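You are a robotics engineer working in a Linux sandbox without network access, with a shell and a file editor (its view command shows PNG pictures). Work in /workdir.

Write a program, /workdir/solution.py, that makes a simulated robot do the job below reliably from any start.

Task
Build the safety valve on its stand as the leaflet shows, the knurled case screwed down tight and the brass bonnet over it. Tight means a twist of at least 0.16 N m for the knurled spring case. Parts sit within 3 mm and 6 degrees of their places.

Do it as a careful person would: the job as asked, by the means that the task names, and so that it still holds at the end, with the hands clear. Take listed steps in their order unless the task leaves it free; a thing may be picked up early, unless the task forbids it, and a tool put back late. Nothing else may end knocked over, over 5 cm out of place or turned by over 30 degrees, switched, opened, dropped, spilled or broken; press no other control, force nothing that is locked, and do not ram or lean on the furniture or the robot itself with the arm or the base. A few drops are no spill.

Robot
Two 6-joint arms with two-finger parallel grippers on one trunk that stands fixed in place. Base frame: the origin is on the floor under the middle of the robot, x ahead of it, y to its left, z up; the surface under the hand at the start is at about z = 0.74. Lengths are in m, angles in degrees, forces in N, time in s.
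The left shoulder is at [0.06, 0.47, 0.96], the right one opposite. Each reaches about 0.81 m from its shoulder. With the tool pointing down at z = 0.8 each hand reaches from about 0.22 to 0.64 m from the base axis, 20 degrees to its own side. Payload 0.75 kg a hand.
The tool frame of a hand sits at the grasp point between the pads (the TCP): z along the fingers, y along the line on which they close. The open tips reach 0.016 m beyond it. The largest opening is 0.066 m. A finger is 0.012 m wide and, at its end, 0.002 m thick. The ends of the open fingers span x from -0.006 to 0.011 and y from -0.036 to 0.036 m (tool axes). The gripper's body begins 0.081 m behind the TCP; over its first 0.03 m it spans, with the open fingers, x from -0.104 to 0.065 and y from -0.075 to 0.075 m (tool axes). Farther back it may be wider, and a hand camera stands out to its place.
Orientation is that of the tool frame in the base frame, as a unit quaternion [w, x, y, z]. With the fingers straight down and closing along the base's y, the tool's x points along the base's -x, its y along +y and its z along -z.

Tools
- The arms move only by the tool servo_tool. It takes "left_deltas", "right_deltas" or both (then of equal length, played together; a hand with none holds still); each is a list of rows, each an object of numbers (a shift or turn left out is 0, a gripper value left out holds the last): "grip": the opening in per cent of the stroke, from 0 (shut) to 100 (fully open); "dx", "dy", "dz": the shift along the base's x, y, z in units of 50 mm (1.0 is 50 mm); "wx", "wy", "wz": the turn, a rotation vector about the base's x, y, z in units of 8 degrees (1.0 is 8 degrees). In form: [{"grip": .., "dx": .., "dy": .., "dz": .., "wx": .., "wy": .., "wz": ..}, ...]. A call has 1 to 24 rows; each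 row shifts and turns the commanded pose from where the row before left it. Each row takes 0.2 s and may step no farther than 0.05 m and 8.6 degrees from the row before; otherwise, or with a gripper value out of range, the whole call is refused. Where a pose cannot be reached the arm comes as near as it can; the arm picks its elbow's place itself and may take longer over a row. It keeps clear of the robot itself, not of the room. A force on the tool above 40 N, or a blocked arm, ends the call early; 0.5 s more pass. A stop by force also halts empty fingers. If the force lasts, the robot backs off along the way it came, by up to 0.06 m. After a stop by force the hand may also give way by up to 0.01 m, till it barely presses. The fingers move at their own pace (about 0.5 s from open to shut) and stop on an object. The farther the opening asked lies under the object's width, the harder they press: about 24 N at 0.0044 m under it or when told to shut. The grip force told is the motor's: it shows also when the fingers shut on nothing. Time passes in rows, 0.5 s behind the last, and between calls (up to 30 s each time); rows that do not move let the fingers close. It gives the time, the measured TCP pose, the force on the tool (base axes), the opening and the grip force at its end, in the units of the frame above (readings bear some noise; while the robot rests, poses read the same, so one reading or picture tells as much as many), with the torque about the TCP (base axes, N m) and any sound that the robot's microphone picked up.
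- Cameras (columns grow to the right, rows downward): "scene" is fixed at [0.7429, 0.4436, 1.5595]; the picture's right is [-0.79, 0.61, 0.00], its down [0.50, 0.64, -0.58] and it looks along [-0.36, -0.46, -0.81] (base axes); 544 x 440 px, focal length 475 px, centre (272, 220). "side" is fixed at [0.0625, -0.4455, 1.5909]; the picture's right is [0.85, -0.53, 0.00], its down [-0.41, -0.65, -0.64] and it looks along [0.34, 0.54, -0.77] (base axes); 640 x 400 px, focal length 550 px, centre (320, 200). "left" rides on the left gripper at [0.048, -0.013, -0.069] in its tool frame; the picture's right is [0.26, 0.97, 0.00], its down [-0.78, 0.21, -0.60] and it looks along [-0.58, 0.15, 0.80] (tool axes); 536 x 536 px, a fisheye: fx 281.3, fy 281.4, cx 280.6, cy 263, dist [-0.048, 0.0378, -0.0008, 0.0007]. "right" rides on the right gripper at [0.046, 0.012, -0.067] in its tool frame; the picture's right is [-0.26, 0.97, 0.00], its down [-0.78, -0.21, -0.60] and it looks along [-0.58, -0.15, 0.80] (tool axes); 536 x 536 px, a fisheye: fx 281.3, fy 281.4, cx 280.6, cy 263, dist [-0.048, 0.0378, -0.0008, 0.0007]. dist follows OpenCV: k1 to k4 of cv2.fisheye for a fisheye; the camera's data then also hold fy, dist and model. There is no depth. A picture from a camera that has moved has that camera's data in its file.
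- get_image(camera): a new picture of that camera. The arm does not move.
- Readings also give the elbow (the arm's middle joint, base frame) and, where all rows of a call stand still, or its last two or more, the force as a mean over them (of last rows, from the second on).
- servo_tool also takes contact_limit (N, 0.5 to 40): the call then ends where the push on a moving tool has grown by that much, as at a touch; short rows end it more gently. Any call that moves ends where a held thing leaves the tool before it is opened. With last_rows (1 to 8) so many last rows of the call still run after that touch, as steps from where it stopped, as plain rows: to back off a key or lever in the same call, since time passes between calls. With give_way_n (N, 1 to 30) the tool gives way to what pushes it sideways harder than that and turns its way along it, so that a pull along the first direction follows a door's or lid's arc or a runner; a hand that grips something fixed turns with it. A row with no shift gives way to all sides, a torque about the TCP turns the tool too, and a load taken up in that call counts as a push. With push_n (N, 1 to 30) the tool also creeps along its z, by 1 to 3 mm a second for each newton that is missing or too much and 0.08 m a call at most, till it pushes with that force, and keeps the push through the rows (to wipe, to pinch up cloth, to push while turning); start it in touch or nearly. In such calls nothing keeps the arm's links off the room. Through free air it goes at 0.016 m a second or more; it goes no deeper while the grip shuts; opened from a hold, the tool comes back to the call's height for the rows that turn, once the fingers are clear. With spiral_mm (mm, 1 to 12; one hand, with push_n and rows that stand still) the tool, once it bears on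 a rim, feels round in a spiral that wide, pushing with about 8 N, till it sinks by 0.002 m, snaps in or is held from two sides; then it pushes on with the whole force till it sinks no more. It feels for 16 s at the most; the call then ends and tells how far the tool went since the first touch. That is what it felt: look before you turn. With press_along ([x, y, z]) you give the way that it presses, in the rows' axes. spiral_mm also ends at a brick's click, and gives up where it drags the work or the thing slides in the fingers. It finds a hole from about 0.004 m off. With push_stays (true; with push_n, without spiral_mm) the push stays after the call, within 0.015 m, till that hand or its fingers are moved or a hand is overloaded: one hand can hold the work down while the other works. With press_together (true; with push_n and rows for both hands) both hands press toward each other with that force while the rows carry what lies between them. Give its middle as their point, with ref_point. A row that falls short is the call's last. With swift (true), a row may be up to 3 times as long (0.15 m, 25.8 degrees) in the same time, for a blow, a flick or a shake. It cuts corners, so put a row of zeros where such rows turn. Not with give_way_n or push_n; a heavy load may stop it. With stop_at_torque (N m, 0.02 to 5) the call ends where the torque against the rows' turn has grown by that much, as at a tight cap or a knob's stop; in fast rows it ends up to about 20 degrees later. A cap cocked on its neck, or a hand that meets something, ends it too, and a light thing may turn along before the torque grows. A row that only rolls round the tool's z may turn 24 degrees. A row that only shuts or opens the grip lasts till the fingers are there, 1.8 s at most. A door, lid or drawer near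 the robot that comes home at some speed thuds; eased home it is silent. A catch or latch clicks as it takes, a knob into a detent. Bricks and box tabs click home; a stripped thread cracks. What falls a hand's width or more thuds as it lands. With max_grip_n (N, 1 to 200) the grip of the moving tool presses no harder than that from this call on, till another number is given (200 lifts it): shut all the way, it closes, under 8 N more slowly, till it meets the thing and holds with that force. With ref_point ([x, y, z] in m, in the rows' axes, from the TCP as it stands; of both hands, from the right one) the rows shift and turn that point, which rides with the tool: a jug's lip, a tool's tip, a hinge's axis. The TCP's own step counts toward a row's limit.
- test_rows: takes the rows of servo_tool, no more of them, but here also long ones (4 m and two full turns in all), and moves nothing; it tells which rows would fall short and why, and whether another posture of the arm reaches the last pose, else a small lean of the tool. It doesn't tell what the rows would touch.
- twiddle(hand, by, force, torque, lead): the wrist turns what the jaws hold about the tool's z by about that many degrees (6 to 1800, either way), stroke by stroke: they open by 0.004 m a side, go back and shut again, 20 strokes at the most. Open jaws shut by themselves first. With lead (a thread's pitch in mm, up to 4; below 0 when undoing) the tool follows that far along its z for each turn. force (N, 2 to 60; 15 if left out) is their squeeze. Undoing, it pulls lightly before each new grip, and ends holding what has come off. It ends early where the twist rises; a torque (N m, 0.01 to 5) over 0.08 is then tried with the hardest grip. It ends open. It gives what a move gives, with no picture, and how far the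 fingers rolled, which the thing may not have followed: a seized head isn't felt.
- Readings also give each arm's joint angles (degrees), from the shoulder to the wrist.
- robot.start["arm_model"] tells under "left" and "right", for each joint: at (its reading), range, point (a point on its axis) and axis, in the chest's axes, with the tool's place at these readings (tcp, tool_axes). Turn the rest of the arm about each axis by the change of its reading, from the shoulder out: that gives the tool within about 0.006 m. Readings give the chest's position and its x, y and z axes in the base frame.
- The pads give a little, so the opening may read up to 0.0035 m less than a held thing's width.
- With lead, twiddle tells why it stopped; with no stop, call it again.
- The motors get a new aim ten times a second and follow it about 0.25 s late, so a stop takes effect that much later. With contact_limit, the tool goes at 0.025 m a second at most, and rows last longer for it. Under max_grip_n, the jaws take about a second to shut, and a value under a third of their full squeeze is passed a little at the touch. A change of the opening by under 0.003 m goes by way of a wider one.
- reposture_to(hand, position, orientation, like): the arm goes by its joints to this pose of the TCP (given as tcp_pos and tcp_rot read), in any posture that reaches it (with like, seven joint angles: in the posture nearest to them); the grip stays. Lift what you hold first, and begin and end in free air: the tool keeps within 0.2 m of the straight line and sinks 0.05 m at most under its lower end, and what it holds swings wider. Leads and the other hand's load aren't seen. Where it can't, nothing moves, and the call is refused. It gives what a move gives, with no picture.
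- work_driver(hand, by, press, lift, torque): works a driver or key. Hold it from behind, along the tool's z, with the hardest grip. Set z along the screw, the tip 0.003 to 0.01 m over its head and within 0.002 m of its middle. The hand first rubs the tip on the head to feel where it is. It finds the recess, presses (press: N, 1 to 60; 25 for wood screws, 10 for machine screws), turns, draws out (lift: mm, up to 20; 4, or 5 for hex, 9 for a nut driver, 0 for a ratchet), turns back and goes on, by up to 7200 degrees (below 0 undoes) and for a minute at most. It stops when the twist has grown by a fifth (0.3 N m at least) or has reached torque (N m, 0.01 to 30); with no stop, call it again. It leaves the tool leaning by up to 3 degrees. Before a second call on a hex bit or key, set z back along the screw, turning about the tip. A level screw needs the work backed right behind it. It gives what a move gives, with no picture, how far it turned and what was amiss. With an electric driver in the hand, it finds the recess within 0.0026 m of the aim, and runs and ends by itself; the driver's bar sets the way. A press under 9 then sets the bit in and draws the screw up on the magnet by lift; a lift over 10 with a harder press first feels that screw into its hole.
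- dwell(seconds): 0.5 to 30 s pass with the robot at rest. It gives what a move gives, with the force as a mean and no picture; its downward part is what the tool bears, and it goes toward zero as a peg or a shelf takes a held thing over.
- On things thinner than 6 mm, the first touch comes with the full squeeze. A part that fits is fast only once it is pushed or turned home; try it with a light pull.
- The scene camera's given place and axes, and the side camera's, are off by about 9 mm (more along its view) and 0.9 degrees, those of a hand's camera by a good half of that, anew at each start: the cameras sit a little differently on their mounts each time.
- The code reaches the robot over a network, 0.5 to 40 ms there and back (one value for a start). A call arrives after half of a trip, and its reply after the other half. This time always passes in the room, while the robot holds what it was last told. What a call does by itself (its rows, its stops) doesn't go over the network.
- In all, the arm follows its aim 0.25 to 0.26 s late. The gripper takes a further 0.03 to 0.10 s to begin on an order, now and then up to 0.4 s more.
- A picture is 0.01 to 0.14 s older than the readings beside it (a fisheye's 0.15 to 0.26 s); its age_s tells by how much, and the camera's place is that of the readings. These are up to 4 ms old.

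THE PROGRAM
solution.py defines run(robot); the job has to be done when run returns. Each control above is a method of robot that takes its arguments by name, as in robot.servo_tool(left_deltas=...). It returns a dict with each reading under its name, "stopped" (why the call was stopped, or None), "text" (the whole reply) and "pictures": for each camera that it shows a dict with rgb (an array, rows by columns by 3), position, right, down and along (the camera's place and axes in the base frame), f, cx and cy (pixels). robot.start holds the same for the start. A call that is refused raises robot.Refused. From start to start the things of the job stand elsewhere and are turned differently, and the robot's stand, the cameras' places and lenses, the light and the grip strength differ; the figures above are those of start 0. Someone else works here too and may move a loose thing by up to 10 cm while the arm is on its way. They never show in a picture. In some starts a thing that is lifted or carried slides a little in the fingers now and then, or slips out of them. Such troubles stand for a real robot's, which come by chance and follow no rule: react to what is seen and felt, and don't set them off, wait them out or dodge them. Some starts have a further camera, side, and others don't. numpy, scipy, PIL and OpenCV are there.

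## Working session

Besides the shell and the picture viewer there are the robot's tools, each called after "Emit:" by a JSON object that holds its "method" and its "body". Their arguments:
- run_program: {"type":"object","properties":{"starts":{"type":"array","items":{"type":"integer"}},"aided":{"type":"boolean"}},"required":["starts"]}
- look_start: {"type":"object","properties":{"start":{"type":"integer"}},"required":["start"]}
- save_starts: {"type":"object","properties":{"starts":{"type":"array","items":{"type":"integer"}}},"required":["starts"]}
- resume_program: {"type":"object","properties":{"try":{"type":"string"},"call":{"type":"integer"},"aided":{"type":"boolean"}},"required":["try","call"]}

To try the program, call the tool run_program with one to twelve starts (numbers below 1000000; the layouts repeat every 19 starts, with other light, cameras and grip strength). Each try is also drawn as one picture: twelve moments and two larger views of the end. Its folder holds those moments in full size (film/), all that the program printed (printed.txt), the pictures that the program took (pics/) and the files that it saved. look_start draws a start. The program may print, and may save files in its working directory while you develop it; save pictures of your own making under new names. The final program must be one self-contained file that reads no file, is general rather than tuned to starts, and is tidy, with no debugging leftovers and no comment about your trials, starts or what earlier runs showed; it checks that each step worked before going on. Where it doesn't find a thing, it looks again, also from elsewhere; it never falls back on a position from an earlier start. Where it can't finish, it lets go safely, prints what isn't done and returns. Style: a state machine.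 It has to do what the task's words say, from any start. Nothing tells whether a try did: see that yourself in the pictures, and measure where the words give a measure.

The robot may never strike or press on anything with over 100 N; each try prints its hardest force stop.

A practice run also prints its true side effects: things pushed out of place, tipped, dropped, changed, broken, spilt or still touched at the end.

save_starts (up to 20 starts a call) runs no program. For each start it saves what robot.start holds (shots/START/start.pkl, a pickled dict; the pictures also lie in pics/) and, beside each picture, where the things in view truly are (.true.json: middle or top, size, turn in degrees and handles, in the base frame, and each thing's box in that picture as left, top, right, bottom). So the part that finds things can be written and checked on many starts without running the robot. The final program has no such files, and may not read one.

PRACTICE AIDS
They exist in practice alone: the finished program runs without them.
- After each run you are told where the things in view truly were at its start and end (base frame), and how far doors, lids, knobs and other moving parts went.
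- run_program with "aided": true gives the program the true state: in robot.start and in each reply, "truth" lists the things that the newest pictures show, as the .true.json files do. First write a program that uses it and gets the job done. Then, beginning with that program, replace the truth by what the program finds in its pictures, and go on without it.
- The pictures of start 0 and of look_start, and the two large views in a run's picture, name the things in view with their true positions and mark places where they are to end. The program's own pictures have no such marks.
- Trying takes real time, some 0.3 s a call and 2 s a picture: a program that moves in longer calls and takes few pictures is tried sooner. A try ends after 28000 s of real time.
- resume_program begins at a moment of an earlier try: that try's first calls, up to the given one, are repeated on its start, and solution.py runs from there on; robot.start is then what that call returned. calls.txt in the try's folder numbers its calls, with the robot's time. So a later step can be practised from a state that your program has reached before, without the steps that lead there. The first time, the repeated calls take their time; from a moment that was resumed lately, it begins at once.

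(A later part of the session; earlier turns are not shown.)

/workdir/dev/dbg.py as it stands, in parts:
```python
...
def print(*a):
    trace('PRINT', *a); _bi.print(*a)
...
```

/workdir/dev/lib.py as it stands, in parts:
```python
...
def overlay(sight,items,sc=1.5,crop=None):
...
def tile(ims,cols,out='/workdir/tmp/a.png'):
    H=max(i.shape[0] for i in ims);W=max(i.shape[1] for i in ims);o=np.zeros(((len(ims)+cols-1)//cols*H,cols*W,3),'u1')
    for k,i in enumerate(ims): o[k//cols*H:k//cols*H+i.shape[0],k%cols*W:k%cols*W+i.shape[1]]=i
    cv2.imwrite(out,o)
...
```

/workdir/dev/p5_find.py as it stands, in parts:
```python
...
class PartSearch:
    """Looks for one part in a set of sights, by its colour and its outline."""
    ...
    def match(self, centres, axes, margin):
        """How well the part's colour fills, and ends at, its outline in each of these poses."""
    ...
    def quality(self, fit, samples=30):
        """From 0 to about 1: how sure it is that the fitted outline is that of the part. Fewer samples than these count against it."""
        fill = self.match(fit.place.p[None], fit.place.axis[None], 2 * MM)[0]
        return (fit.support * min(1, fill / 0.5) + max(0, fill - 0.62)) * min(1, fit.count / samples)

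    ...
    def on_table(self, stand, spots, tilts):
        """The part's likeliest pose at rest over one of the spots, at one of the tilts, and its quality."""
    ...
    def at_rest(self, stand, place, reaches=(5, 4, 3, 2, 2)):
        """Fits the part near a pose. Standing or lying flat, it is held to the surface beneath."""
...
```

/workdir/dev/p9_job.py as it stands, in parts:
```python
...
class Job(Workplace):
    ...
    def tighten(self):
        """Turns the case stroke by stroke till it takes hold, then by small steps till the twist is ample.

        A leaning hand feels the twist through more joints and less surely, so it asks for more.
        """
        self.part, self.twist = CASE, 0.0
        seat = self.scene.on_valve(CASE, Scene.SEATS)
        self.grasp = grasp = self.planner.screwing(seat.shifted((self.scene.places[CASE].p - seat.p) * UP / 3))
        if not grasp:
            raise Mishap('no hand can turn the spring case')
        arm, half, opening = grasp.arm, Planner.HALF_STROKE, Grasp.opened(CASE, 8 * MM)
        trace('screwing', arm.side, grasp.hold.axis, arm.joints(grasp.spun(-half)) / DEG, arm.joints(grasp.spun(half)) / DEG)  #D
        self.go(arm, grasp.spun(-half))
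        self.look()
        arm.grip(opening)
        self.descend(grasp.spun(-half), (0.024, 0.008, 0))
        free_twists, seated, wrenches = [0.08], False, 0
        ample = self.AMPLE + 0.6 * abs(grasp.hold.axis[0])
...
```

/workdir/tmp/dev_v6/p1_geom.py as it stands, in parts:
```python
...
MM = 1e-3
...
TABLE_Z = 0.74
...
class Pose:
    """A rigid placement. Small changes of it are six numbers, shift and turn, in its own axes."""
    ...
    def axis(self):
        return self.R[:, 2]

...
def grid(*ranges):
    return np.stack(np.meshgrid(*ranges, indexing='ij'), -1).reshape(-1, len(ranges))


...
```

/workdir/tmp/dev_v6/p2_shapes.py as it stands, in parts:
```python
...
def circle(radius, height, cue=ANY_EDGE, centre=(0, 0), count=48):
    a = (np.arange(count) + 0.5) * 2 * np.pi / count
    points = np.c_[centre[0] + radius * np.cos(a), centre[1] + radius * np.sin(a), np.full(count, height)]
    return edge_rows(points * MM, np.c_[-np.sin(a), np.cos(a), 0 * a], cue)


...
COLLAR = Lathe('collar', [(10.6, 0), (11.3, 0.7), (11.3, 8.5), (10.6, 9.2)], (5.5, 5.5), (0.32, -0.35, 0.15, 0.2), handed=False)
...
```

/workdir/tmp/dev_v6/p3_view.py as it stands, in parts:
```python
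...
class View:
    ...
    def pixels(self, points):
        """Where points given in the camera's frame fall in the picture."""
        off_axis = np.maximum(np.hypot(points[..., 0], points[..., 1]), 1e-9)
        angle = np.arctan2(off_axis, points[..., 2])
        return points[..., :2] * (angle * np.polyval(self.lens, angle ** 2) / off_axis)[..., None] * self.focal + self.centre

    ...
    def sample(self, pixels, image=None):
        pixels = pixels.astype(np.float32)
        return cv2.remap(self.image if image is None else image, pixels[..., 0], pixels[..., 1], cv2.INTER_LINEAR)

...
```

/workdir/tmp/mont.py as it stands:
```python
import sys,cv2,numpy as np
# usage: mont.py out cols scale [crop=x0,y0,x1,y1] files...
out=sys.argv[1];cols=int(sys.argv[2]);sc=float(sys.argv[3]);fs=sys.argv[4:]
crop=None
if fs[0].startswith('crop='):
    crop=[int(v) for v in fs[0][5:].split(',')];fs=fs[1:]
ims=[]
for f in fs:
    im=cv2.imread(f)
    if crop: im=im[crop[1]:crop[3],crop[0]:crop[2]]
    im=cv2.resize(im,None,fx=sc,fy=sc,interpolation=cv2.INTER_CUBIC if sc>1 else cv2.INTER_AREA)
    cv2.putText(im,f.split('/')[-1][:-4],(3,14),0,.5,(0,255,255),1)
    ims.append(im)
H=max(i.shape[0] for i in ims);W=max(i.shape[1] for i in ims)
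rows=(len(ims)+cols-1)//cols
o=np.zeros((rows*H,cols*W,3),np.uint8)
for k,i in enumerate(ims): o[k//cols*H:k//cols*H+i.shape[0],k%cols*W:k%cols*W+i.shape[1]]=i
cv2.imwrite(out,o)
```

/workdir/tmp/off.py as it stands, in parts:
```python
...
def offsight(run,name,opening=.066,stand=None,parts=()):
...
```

View /workdir/tmp/a.png

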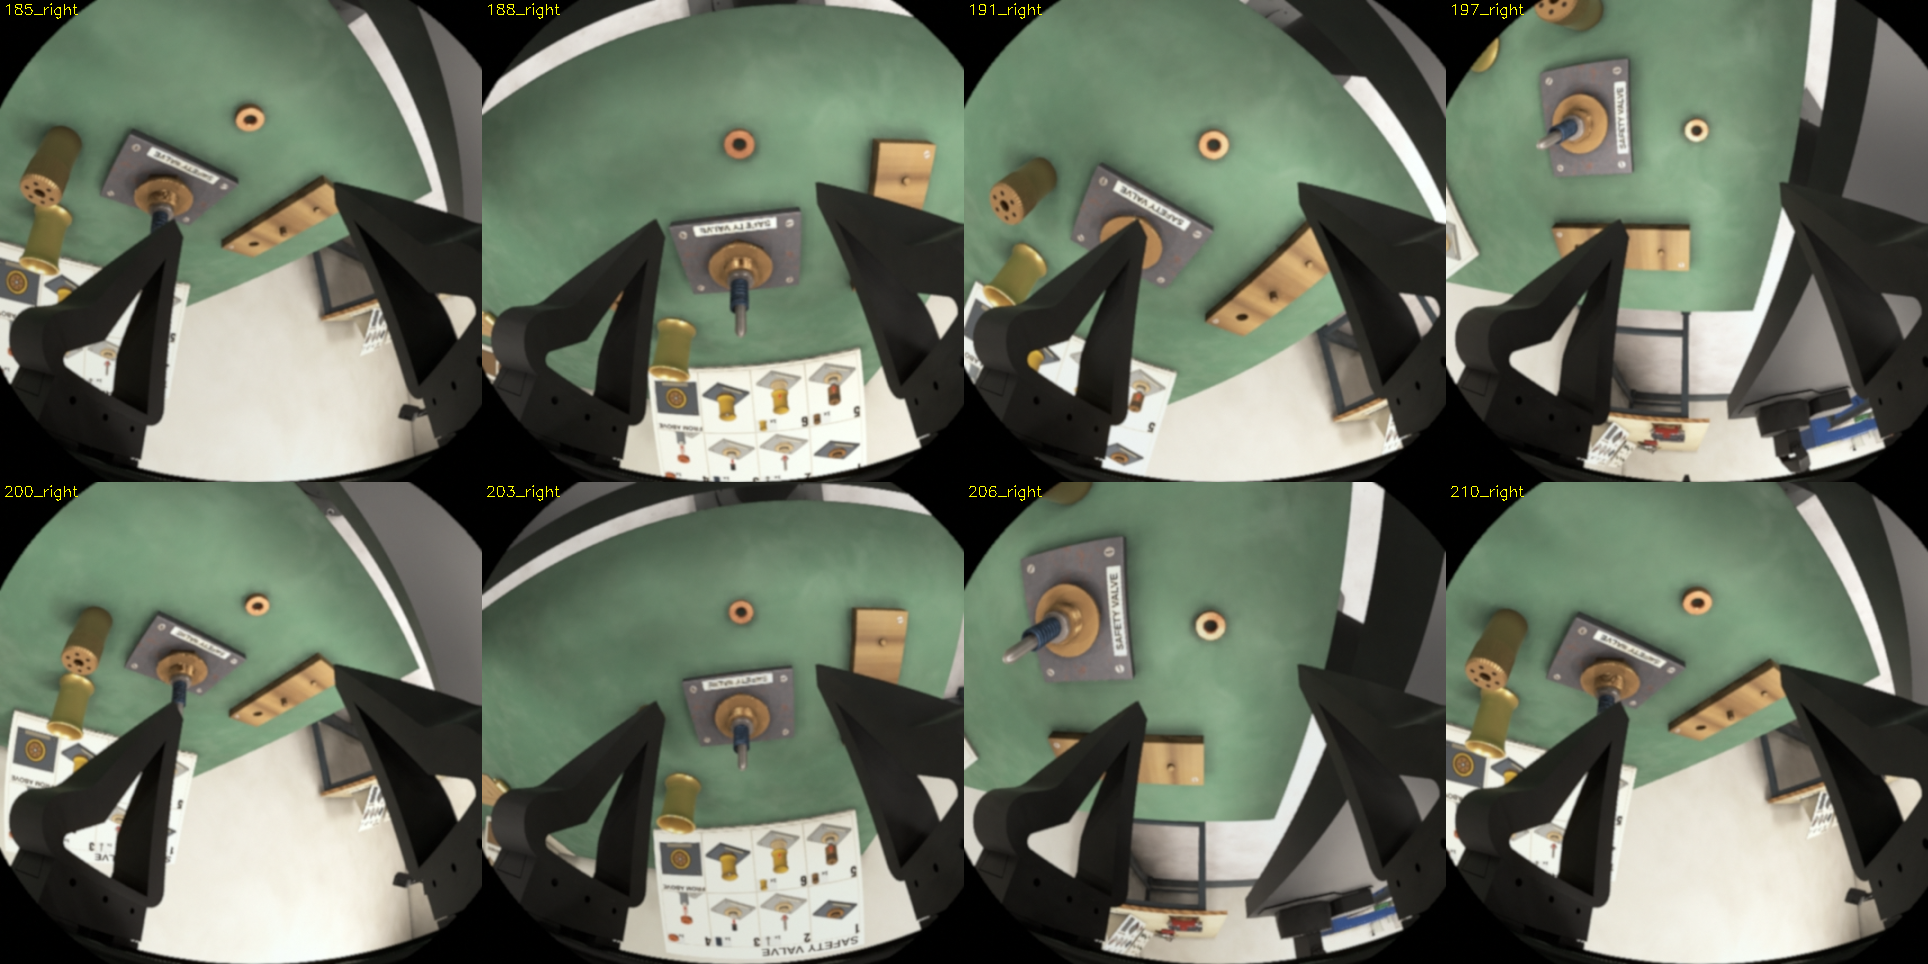

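```bash
cd /workdir; cat > tmp/c51.py <<'EOF'
exec(open('/workdir/tmp/off.py').read())
run='028_start51';ims=[];stand=None
for name in ('175_right','178_right','181_right','185_right','188_right','191_right'):
    s,stand,sup=offsight(run,name,stand=stand)
    ps=PartSearch(COLLAR,[s])
    spots=grid(np.arange(.27,.32,.003),np.arange(-.14,-.08,.003),[TABLE_Z])
    place,q=ps.on_table(stand,spots,(0,))
    f=ps.at_rest(stand,place,(8,6,4,3,2,2))
    fill=ps.match(f.place.p[None],f.place.axis[None],2*MM)[0]
    print(name,sup,place.p*1e3,q,f.support,f.count,fill,ps.quality(f))
    px=s.view.pixels(s.to_camera(f.place.p))
    ims.append(overlay(s,[(COLLAR,f.place)],6,(px,150)))
    sh=ps.masks[0]; ims.append(overlay(sh,[(COLLAR,f.place)],6,(px,150)))
    L=s.view.logs; ring=s.view.pixels(s.to_camera(f.place(circle(8.3,4.6,count=12)[:,:3])))
    v=s.view.sample(ring[None],L)[0]; print('   r',v[:,0]-v[:,1],'\n   b',v[:,2]-v[:,1],'\n   m',s.view.sample(ring[None])[0].mean(1))
tile(ims,6)
EOF
python3 tmp/c51.py
```

```text
Traceback (most recent call last):
  File "/workdir/tmp/c51.py", line 8, in <module>
    f=ps.at_rest(stand,place,(8,6,4,3,2,2))
  File "/workdir/dev/p5_find.py", line 147, in at_rest
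    tilt, floor = angle_between(place.axis, UP), TABLE_Z + BENCH.floor(stand.inv(place.p))
                                ^^^^^^^^^^
AttributeError: 'NoneType' object has no attribute 'axis'
```

View /workdir/tmp/a.png

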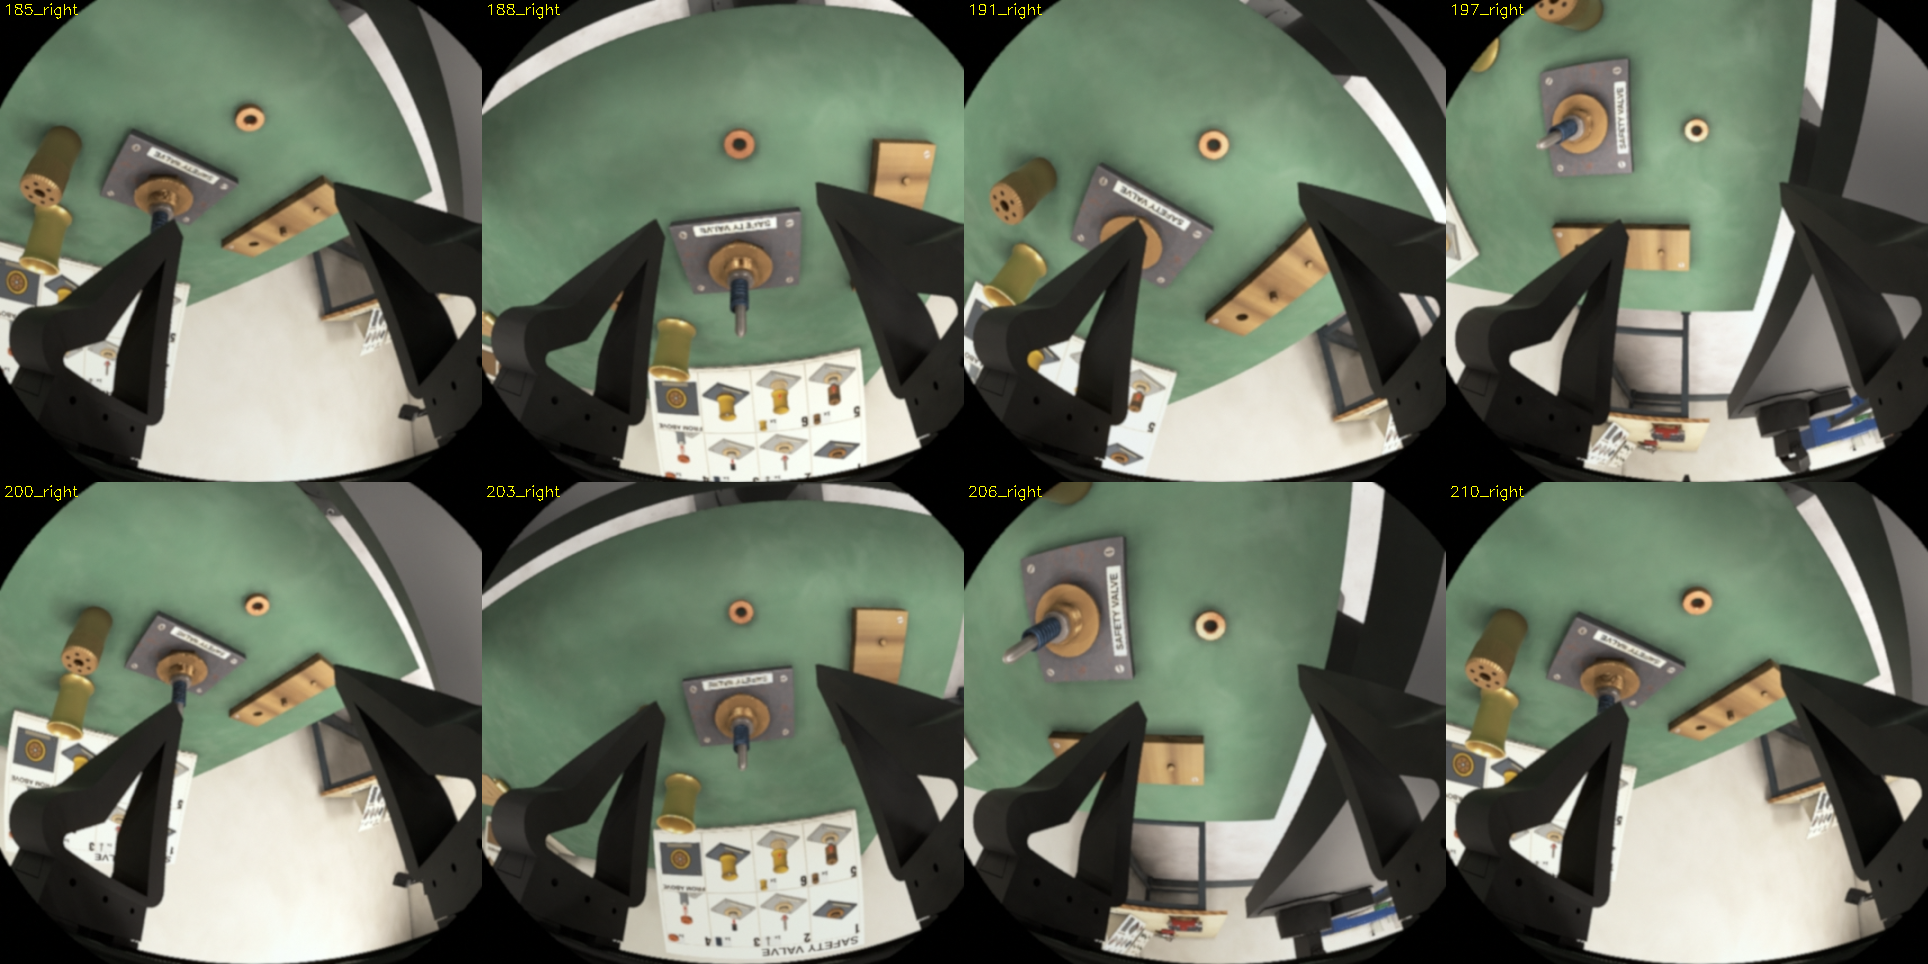

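```bash
cd /workdir; cat > tmp/c51.py <<'EOF'
exec(open('/workdir/tmp/off.py').read())
run='028_start51';ims=[];stand=None
for name in ('175_right','178_right','181_right','185_right','188_right','191_right'):
    s,stand,sup=offsight(run,name,stand=stand)
    ps=PartSearch(COLLAR,[s])
    place=Pose(stand.p+[-.113,.014,.0046])
    f=ps.at_rest(stand,place,(12,10,8,6,4,3,2,2))
    fill=ps.match(f.place.p[None],f.place.axis[None],2*MM)[0]
    print(name,sup,f.place.p*1e3,f.support,f.count,fill,ps.quality(f))
    px=s.view.pixels(s.to_camera(f.place.p))
    ims.append(overlay(s,[(COLLAR,f.place)],6,(px,150)))
    sh=ps.masks[0]; ims.append(overlay(sh,[(COLLAR,f.place)],6,(px,150)))
    L=s.view.logs; ring=s.view.pixels(s.to_camera(f.place(circle(8.3,4.6,count=12)[:,:3])))
    v=s.view.sample(ring[None],L)[0]; print('   r',v[:,0]-v[:,1],'\n   b',v[:,2]-v[:,1],'\n   m',s.view.sample(ring[None])[0].mean(1))
tile(ims,6)
EOF
python3 tmp/c51.py
```

```text
175_right 0.61766541566332 [ 289.97 -117.06  744.59] 0.8542985468167422 59 0.16307919831811 0.27863664427840135
   r [0.15 0.13 0.12 0.11 0.1  0.1  0.11 0.09 0.13 0.13 0.13 0.15] 
   b [-0.32 -0.31 -0.31 -0.3  -0.3  -0.3  -0.3  -0.3  -0.31 -0.32 -0.32 -0.32] 
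   m [0.56 0.56 0.57 0.59 0.6  0.62 0.6  0.61 0.58 0.58 0.59 0.57]
178_right 0.6404635829995869 [ 290.73 -117.06  744.57] 0.7982710650015582 59 0.5805351697092119 0.7982710650015582
   r [0.26 0.24 0.23 0.21 0.2  0.21 0.25 0.23 0.24 0.26 0.25 0.25] 
   b [-0.33 -0.33 -0.33 -0.33 -0.33 -0.33 -0.33 -0.33 -0.34 -0.33 -0.33 -0.32] 
   m [0.49 0.52 0.54 0.56 0.57 0.56 0.52 0.55 0.52 0.5  0.5  0.51]
181_right 0.6366390301935426 [ 290.89 -117.45  744.57] 0.8832312955466746 59 0.28742703008773385 0.5077290963190444
   r [-0.09 -0.09 -0.1  -0.08  0.02  0.03  0.13  0.15  0.16  0.07 -0.01 -0.06] 
   b [-0.17 -0.16 -0.11 -0.17 -0.26 -0.27 -0.32 -0.33 -0.33 -0.29 -0.24 -0.21] 
   m [0.71 0.72 0.74 0.71 0.65 0.64 0.57 0.57 0.55 0.62 0.66 0.69]
185_right 0.6178542591627542 [ 290.36 -117.22  744.6 ] 0.8446731463680957 59 0.23899767075630518 0.403749829064749
   r [0.16 0.14 0.13 0.14 0.13 0.1  0.11 0.1  0.14 0.15 0.15 0.17] 
   b [-0.33 -0.33 -0.32 -0.33 -0.32 -0.32 -0.31 -0.3  -0.32 -0.34 -0.34 -0.34] 
   m [0.58 0.58 0.6  0.6  0.61 0.63 0.63 0.63 0.6  0.59 0.59 0.58]
188_right 0.6436511657533298 [ 290.44 -116.94  744.57] 0.8621397674279943 59 0.7030984656433484 0.9452382330713427
   r [0.27 0.27 0.27 0.26 0.26 0.24 0.27 0.27 0.28 0.28 0.28 0.27] 
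   b [-0.34 -0.33 -0.34 -0.34 -0.34 -0.34 -0.34 -0.33 -0.34 -0.34 -0.34 -0.34] 
   m [0.46 0.49 0.5  0.5  0.5  0.53 0.5  0.49 0.46 0.46 0.46 0.47]
191_right 0.6808625203261685 [ 290.38 -117.13  744.58] 0.8580741818443528 59 0.18351827152791955 0.3149445813896187
   r [0.11 0.07 0.04 0.01 0.01 0.04 0.09 0.11 0.15 0.14 0.13 0.12] 
   b [-0.3  -0.28 -0.26 -0.25 -0.25 -0.26 -0.29 -0.3  -0.33 -0.32 -0.32 -0.31] 
   m [0.61 0.64 0.66 0.67 0.67 0.66 0.62 0.62 0.58 0.59 0.6  0.61]
```

View /workdir/tmp/a.png

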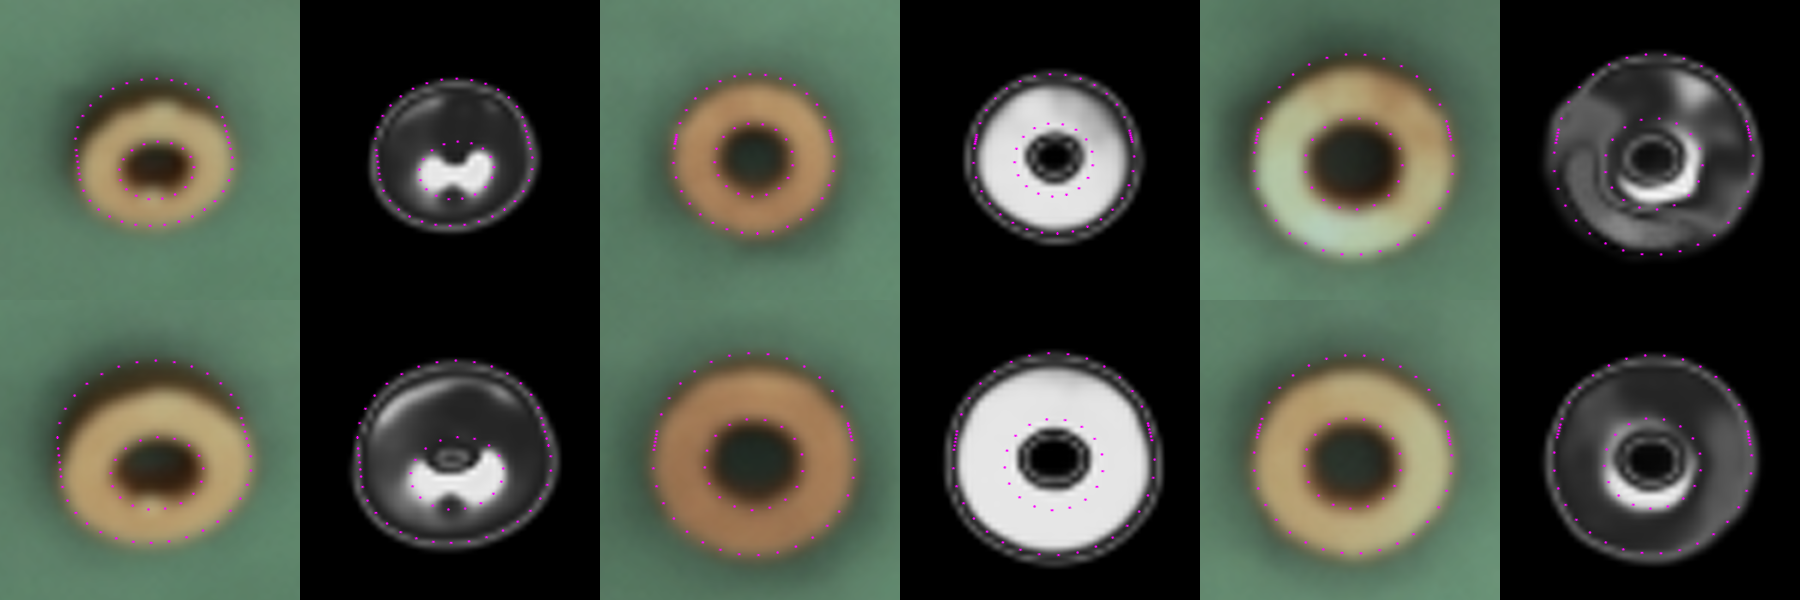

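```bash
cd /workdir; cat tmp/cmp.py; cat dev/truth.py; cat > tmp/c51b.py <<'EOF'
exec(open('/workdir/tmp/off.py').read())
run='028_start51';stand=None
for name in ('175_right','178_right','181_right','185_right','188_right','191_right'):
    s,stand,sup=offsight(run,name,stand=stand)
    ps=PartSearch(COLLAR,[s])
    f=ps.at_rest(stand,Pose(stand.p+[-.113,.014,.0046]),(12,10,8,6,4,3,2,2))
    raw=np.array(Image.open(f'/workdir/runs/{run}/pics/{name}.png').convert('RGB')).astype(np.float32)
    ring=s.view.pixels(s.to_camera(f.place(circle(8.3,4.6,count=8)[:,:3])))
    print(name,s.view.sample(ring[None],raw)[0].round().astype(int).tolist(), 'gain',(s.view.image.mean((0,1))/raw.mean((0,1))*255))
    rack=s.view.pixels(s.to_camera(stand(np.array([[-.08,.16,.014],[0,.14,.014],[-.05,.18,.014]]))))
    print('  rack',s.view.sample(rack[None],raw)[0].round().astype(int).tolist())
EOF
python3 tmp/c51b.py
```

```text
exec(open('/workdir/dev/lib.py').read())
run=sys.argv[1];name=sys.argv[2]
st,L=pickle.load(open(f'runs/{run}/log.pkl','rb'));S=states(run)
fin=[t for n,kw,r in L if n=='get_image' for t in r.get('truth',[]) if t['name'].endswith('case')][-1]['centre']
print('valve',fin)
trace=lambda *a:None
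for (a,nm,d),(b,_,d2) in zip(S,S[1:]):
    if nm!='insert' or d['part'].name!=name: continue
    job=Job.__new__(Job);job.__dict__.update(d);arm=job.arm;part,hold=job.load[0]
    for k in range(a,b):
        n,kw,r=L[k]
        if n=='get_image':
            arm.note(L[k-1][2]);v=View(r['pictures'][arm.side],arm.opening);job.register(arm,v)
            hold,q=PartSearch(part,[Sight(v,arm.tool@arm.mount,[(v.fingers,arm.tool)])]).in_hand(arm.tool,hold);job.load=[(part,hold)]
            T=[t for t in r['truth'] if t['name'].endswith(name)]
            if T:
                t=T[0];pl=arm.tool@hold
                print(k+1,'PIC believed',(pl.p-job.scene.stand.p)*1e3,pl.axis/DEG,'true',(np.array(t['centre'])-[*fin[:2],TABLE_Z])*1e3,t.get('tilt'),t.get('yaw'))
        elif n=='servo_tool':
            arm.note(r);print('   ',k+1,len(kw[arm.side+'_deltas']),'foot',(arm.tool(hold(-UP*part.height/2))-job.scene.stand.p)*1e3,r[arm.side+'_wrist_force'],'lim' if 'contact_limit' in kw else '',(r['stopped'] or '')[:30])
exec(open('/workdir/dev/ds.py').read())
def things(s):
    T={}
    for f in glob.glob(f'/workdir/shots/{s}/pics/*.true.json'):
        for t in json.load(open(f))['things']: T[t['name']]=t
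    return T
class Rob:
    def __init__(s,n): s.start=pickle.load(open(f'/workdir/shots/{n}/start.pkl','rb'))
def true_job(s):
    job=Job(Rob(s));T=things(s)
    for arm in job.arms:
        v=View(job.robot.start['pictures'][arm.side],arm.opening);job.calibrate(arm,v)
    for n,t in T.items():
        if n in NAMES: job.scene.places[NAMES[n]]=Pose(t['centre'],rot_z(t['yaw']*DEG)@rot_y(t['tilt']*DEG))
    t=T.get('safety valve leaflet')
    if t:
        R=rot_z((t['yaw']+90)*DEG);job.scene.leaflet=Pose([*t['centre'][:2],TABLE_Z]-R[:,0]*.0965,R)
    sp=grid(np.arange(0.27, 0.5, 0.015), np.arange(-0.33, 0.25, 0.015), [TABLE_Z]);job.scene.bare=sp[job.scene.distance(sp+.003*UP)>.045]
    return job
175_right [[221, 168, 119], [224, 175, 124], [231, 185, 133], [236, 192, 139], [233, 189, 136], [230, 183, 130], [235, 184, 130], [230, 178, 124]] gain [0.78 0.86 0.87]
  rack [[157, 120, 81], [205, 166, 108], [188, 150, 100]]
178_right [[191, 130, 91], [204, 142, 100], [211, 152, 106], [209, 150, 104], [200, 138, 96], [198, 137, 95], [196, 134, 94], [192, 130, 91]] gain [0.86 0.97 0.98]
  rack [[145, 112, 80], [37, 35, 31], [183, 146, 100]]
181_right [[237, 230, 193], [240, 240, 216], [239, 228, 186], [239, 206, 154], [228, 171, 118], [223, 163, 113], [236, 196, 144], [238, 220, 173]] gain [0.76 0.86 0.86]
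  rack [[163, 129, 91], [32, 31, 28], [197, 160, 110]]
185_right [[225, 169, 117], [230, 177, 124], [233, 179, 126], [235, 188, 134], [235, 188, 135], [232, 181, 128], [233, 178, 124], [229, 172, 119]] gain [0.8 0.9 0.9]
  rack [[146, 111, 75], [200, 160, 105], [185, 146, 99]]
188_right [[194, 130, 90], [208, 140, 97], [208, 140, 96], [218, 151, 104], [206, 139, 95], [196, 131, 90], [196, 129, 89], [196, 131, 90]] gain [0.8 0.9 0.9]
  rack [[149, 116, 81], [37, 36, 32], [196, 155, 106]]
191_right [[243, 196, 143], [243, 208, 156], [243, 216, 164], [244, 214, 163], [243, 198, 144], [238, 183, 126], [241, 189, 133], [242, 191, 136]] gain [0.76 0.85 0.86]
  rack [[166, 130, 90], [203, 162, 106], [204, 165, 111]]
```

```bash
cd /workdir; grep -h "^remeasure" runs/02[1-7]*/trace.txt | sed 's/spring case/case/' | awk '$3<0.5{print $2,$3,$4,$5,$6,$7,$8,$9,$10}' | sort -k4 -n -r | head -50; echo; grep -h "^hold" runs/02[1-7]*/trace.txt | awk '$2<0.6' | head -30; grep -h "^hold" runs/02[1-7]*/trace.txt | wc -l
```

```text
bonnet 0.25 18 0.96 [1.66 0.29 0.14] 0.22 
collar 0.35 59 0.89 [-0.43 -0.19 0.58] 0.02 
collar 0.41 59 0.88 [-0.44 0.27 0.54] 0.02 
collar 0.37 59 0.88 [-0.11 -0.81 0.58] 0.03 
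collar 0.29 16 0.83 [-0.12 1.87 0.33] 0.02 
spring 0.01 58 0.16 [ 0.52 0.56 -0. ]
collar 0.06 59 0.16 [-1.08 1.14 0.01] 0.00 
spindle 0.00 53 0.06 [-0.81 2.43 -0.06] 0.06 
collar 0.00 59 0.03 [ 0.52 -1.15 0.03] 0.00
spring 0.00 59 0.00 [-0.21 -0.5 -0.03] 0.01 
spring 0.00 58 0.00 [ 0.47 -0.51 -0.03] 0.02
spring 0.00 58 0.00 [ 0.1 0.94 -0.05] 0.02
spring 0.00 58 0.00 [ 0. 0. -0.02] 0.02
spring 0.00 0 0.00 [0. 0. 0.33] 0.03 
spring 0.00 0 0.00 [0. 0. 0.33] 0.03 
spring 0.00 0 0.00 [0. 0. 0.27] 0.00 
spring 0.00 0 0.00 [0. 0. 0.27] 0.00 
spindle 0.00 0 0.00 [0. 0. 0.32] 0.04 
spindle 0.00 0 0.00 [0. 0. 0.32] 0.04 
collar 0.00 0 0.00 [0. 0. 0.92] 5.02 
collar 0.00 0 0.00 [0. 0. 0.63] 0.01 
collar 0.00 0 0.00 [0. 0. 0.59] 0.02 
collar 0.00 0 0.00 [0. 0. 0.59] 0.02 
collar 0.00 0 0.00 [0. 0. 0.59] 0.02 
collar 0.00 0 0.00 [0. 0. 0.59] 0.02 
collar 0.00 0 0.00 [0. 0. 0.49] 0.01 
collar 0.00 0 0.00 [0. 0. 0.49] 0.01 
collar 0.00 0 0.00 [ 0. 0. -0.1] 0.01
collar 0.00 0 0.00 [ 0. 0. -0.1] 0.01
collar 0.00 0 0.00 [ 0. 0. -0.17] 0.01
case 0.00 9 0.00 [0. 0. 0.2] 0.06 
case 0.00 124 0.00 [ 0.32 -0.14 -0.12] 0.09
case 0.00 0 0.00 [0. 0. 0.62] 0.09 
case 0.00 0 0.00 [0. 0. 0.45] 0.21 
case 0.00 0 0.00 [0. 0. 0.45] 0.21 
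bonnet 0.00 9 0.00 [ 4.64 0.05 -0.46] 0.20
bonnet 0.00 2 0.00 [0. 0. 0.01] 0.08 
bonnet 0.00 10 0.00 [ 0. 0. -1.75] 0.10
bonnet 0.00 0 0.00 [ 0. 0. -0.12] 0.14
bonnet 0.00 0 0.00 [ 0. 0. -0.12] 0.14
bonnet 0.00 0 0.00 [ 0. 0. -0.12] 0.05
bonnet 0.00 0 0.00 [ 0. 0. -0.12] 0.05

hold 0.45 [-0.35  0.09  0.69] [0.06 0.29 0.07] width 47.90
hold 0.57 [-0.12  0.23  2.25] [-1.08  0.43 -1.07] width 47.90
hold 0.49 [ 0.22 -0.1  -0.31] [-0.41  0.15  0.08] width 7.80
hold 0.53 [ 0.08 -0.03 -0.36] [-0.04  0.08  0.01] width 7.80
hold 0.59 [-0.98  0.24 -2.16] [ 0.51 -0.36 -0.09] width 8.00
hold 0.00 [ 0.  0. -0.] [ 0. -0.  0.] width 7.60
hold 0.00 [0. 0. 0.] [ 0.  0. -0.] width 7.60
hold 0.00 [ 0.  0. -0.] [ 0. -0.  0.] width 7.60
hold 0.00 [ 0. -0.  0.] [ 0.  0. -0.] width 7.60
hold 0.00 [ 0.  0. -0.] [ 0. -0.  0.] width 7.90
hold 0.00 [0. 0. 0.] [-0.  0.  0.] width 7.90
377
```

```bash
cd /workdir; ls runs/028_start58/pics | grep png | head -30 | tr '\n' ' '; python3 tmp/mont.py tmp/b.png 5 0.7 runs/028_start58/pics/000_right.png runs/028_start58/pics/000_left.png $(ls runs/028_start58/pics/*.png | grep -v 000_ | head -13)
```

```text
000_left.png 000_right.png 000_scene.png 000_side.png 007_right.png 010_right.png 014_right.png 018_right.png 022_right.png 025_right.png 029_right.png 034_left.png 040_right.png 043_right.png 047_right.png 051_right.png 055_right.png 058_right.png 064_left.png 067_left.png 071_left.png 075_left.png 079_left.png 082_left.png 086_left.png 090_left.png 103_left.png 106_left.png 113_left.png 124_left.png 
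```

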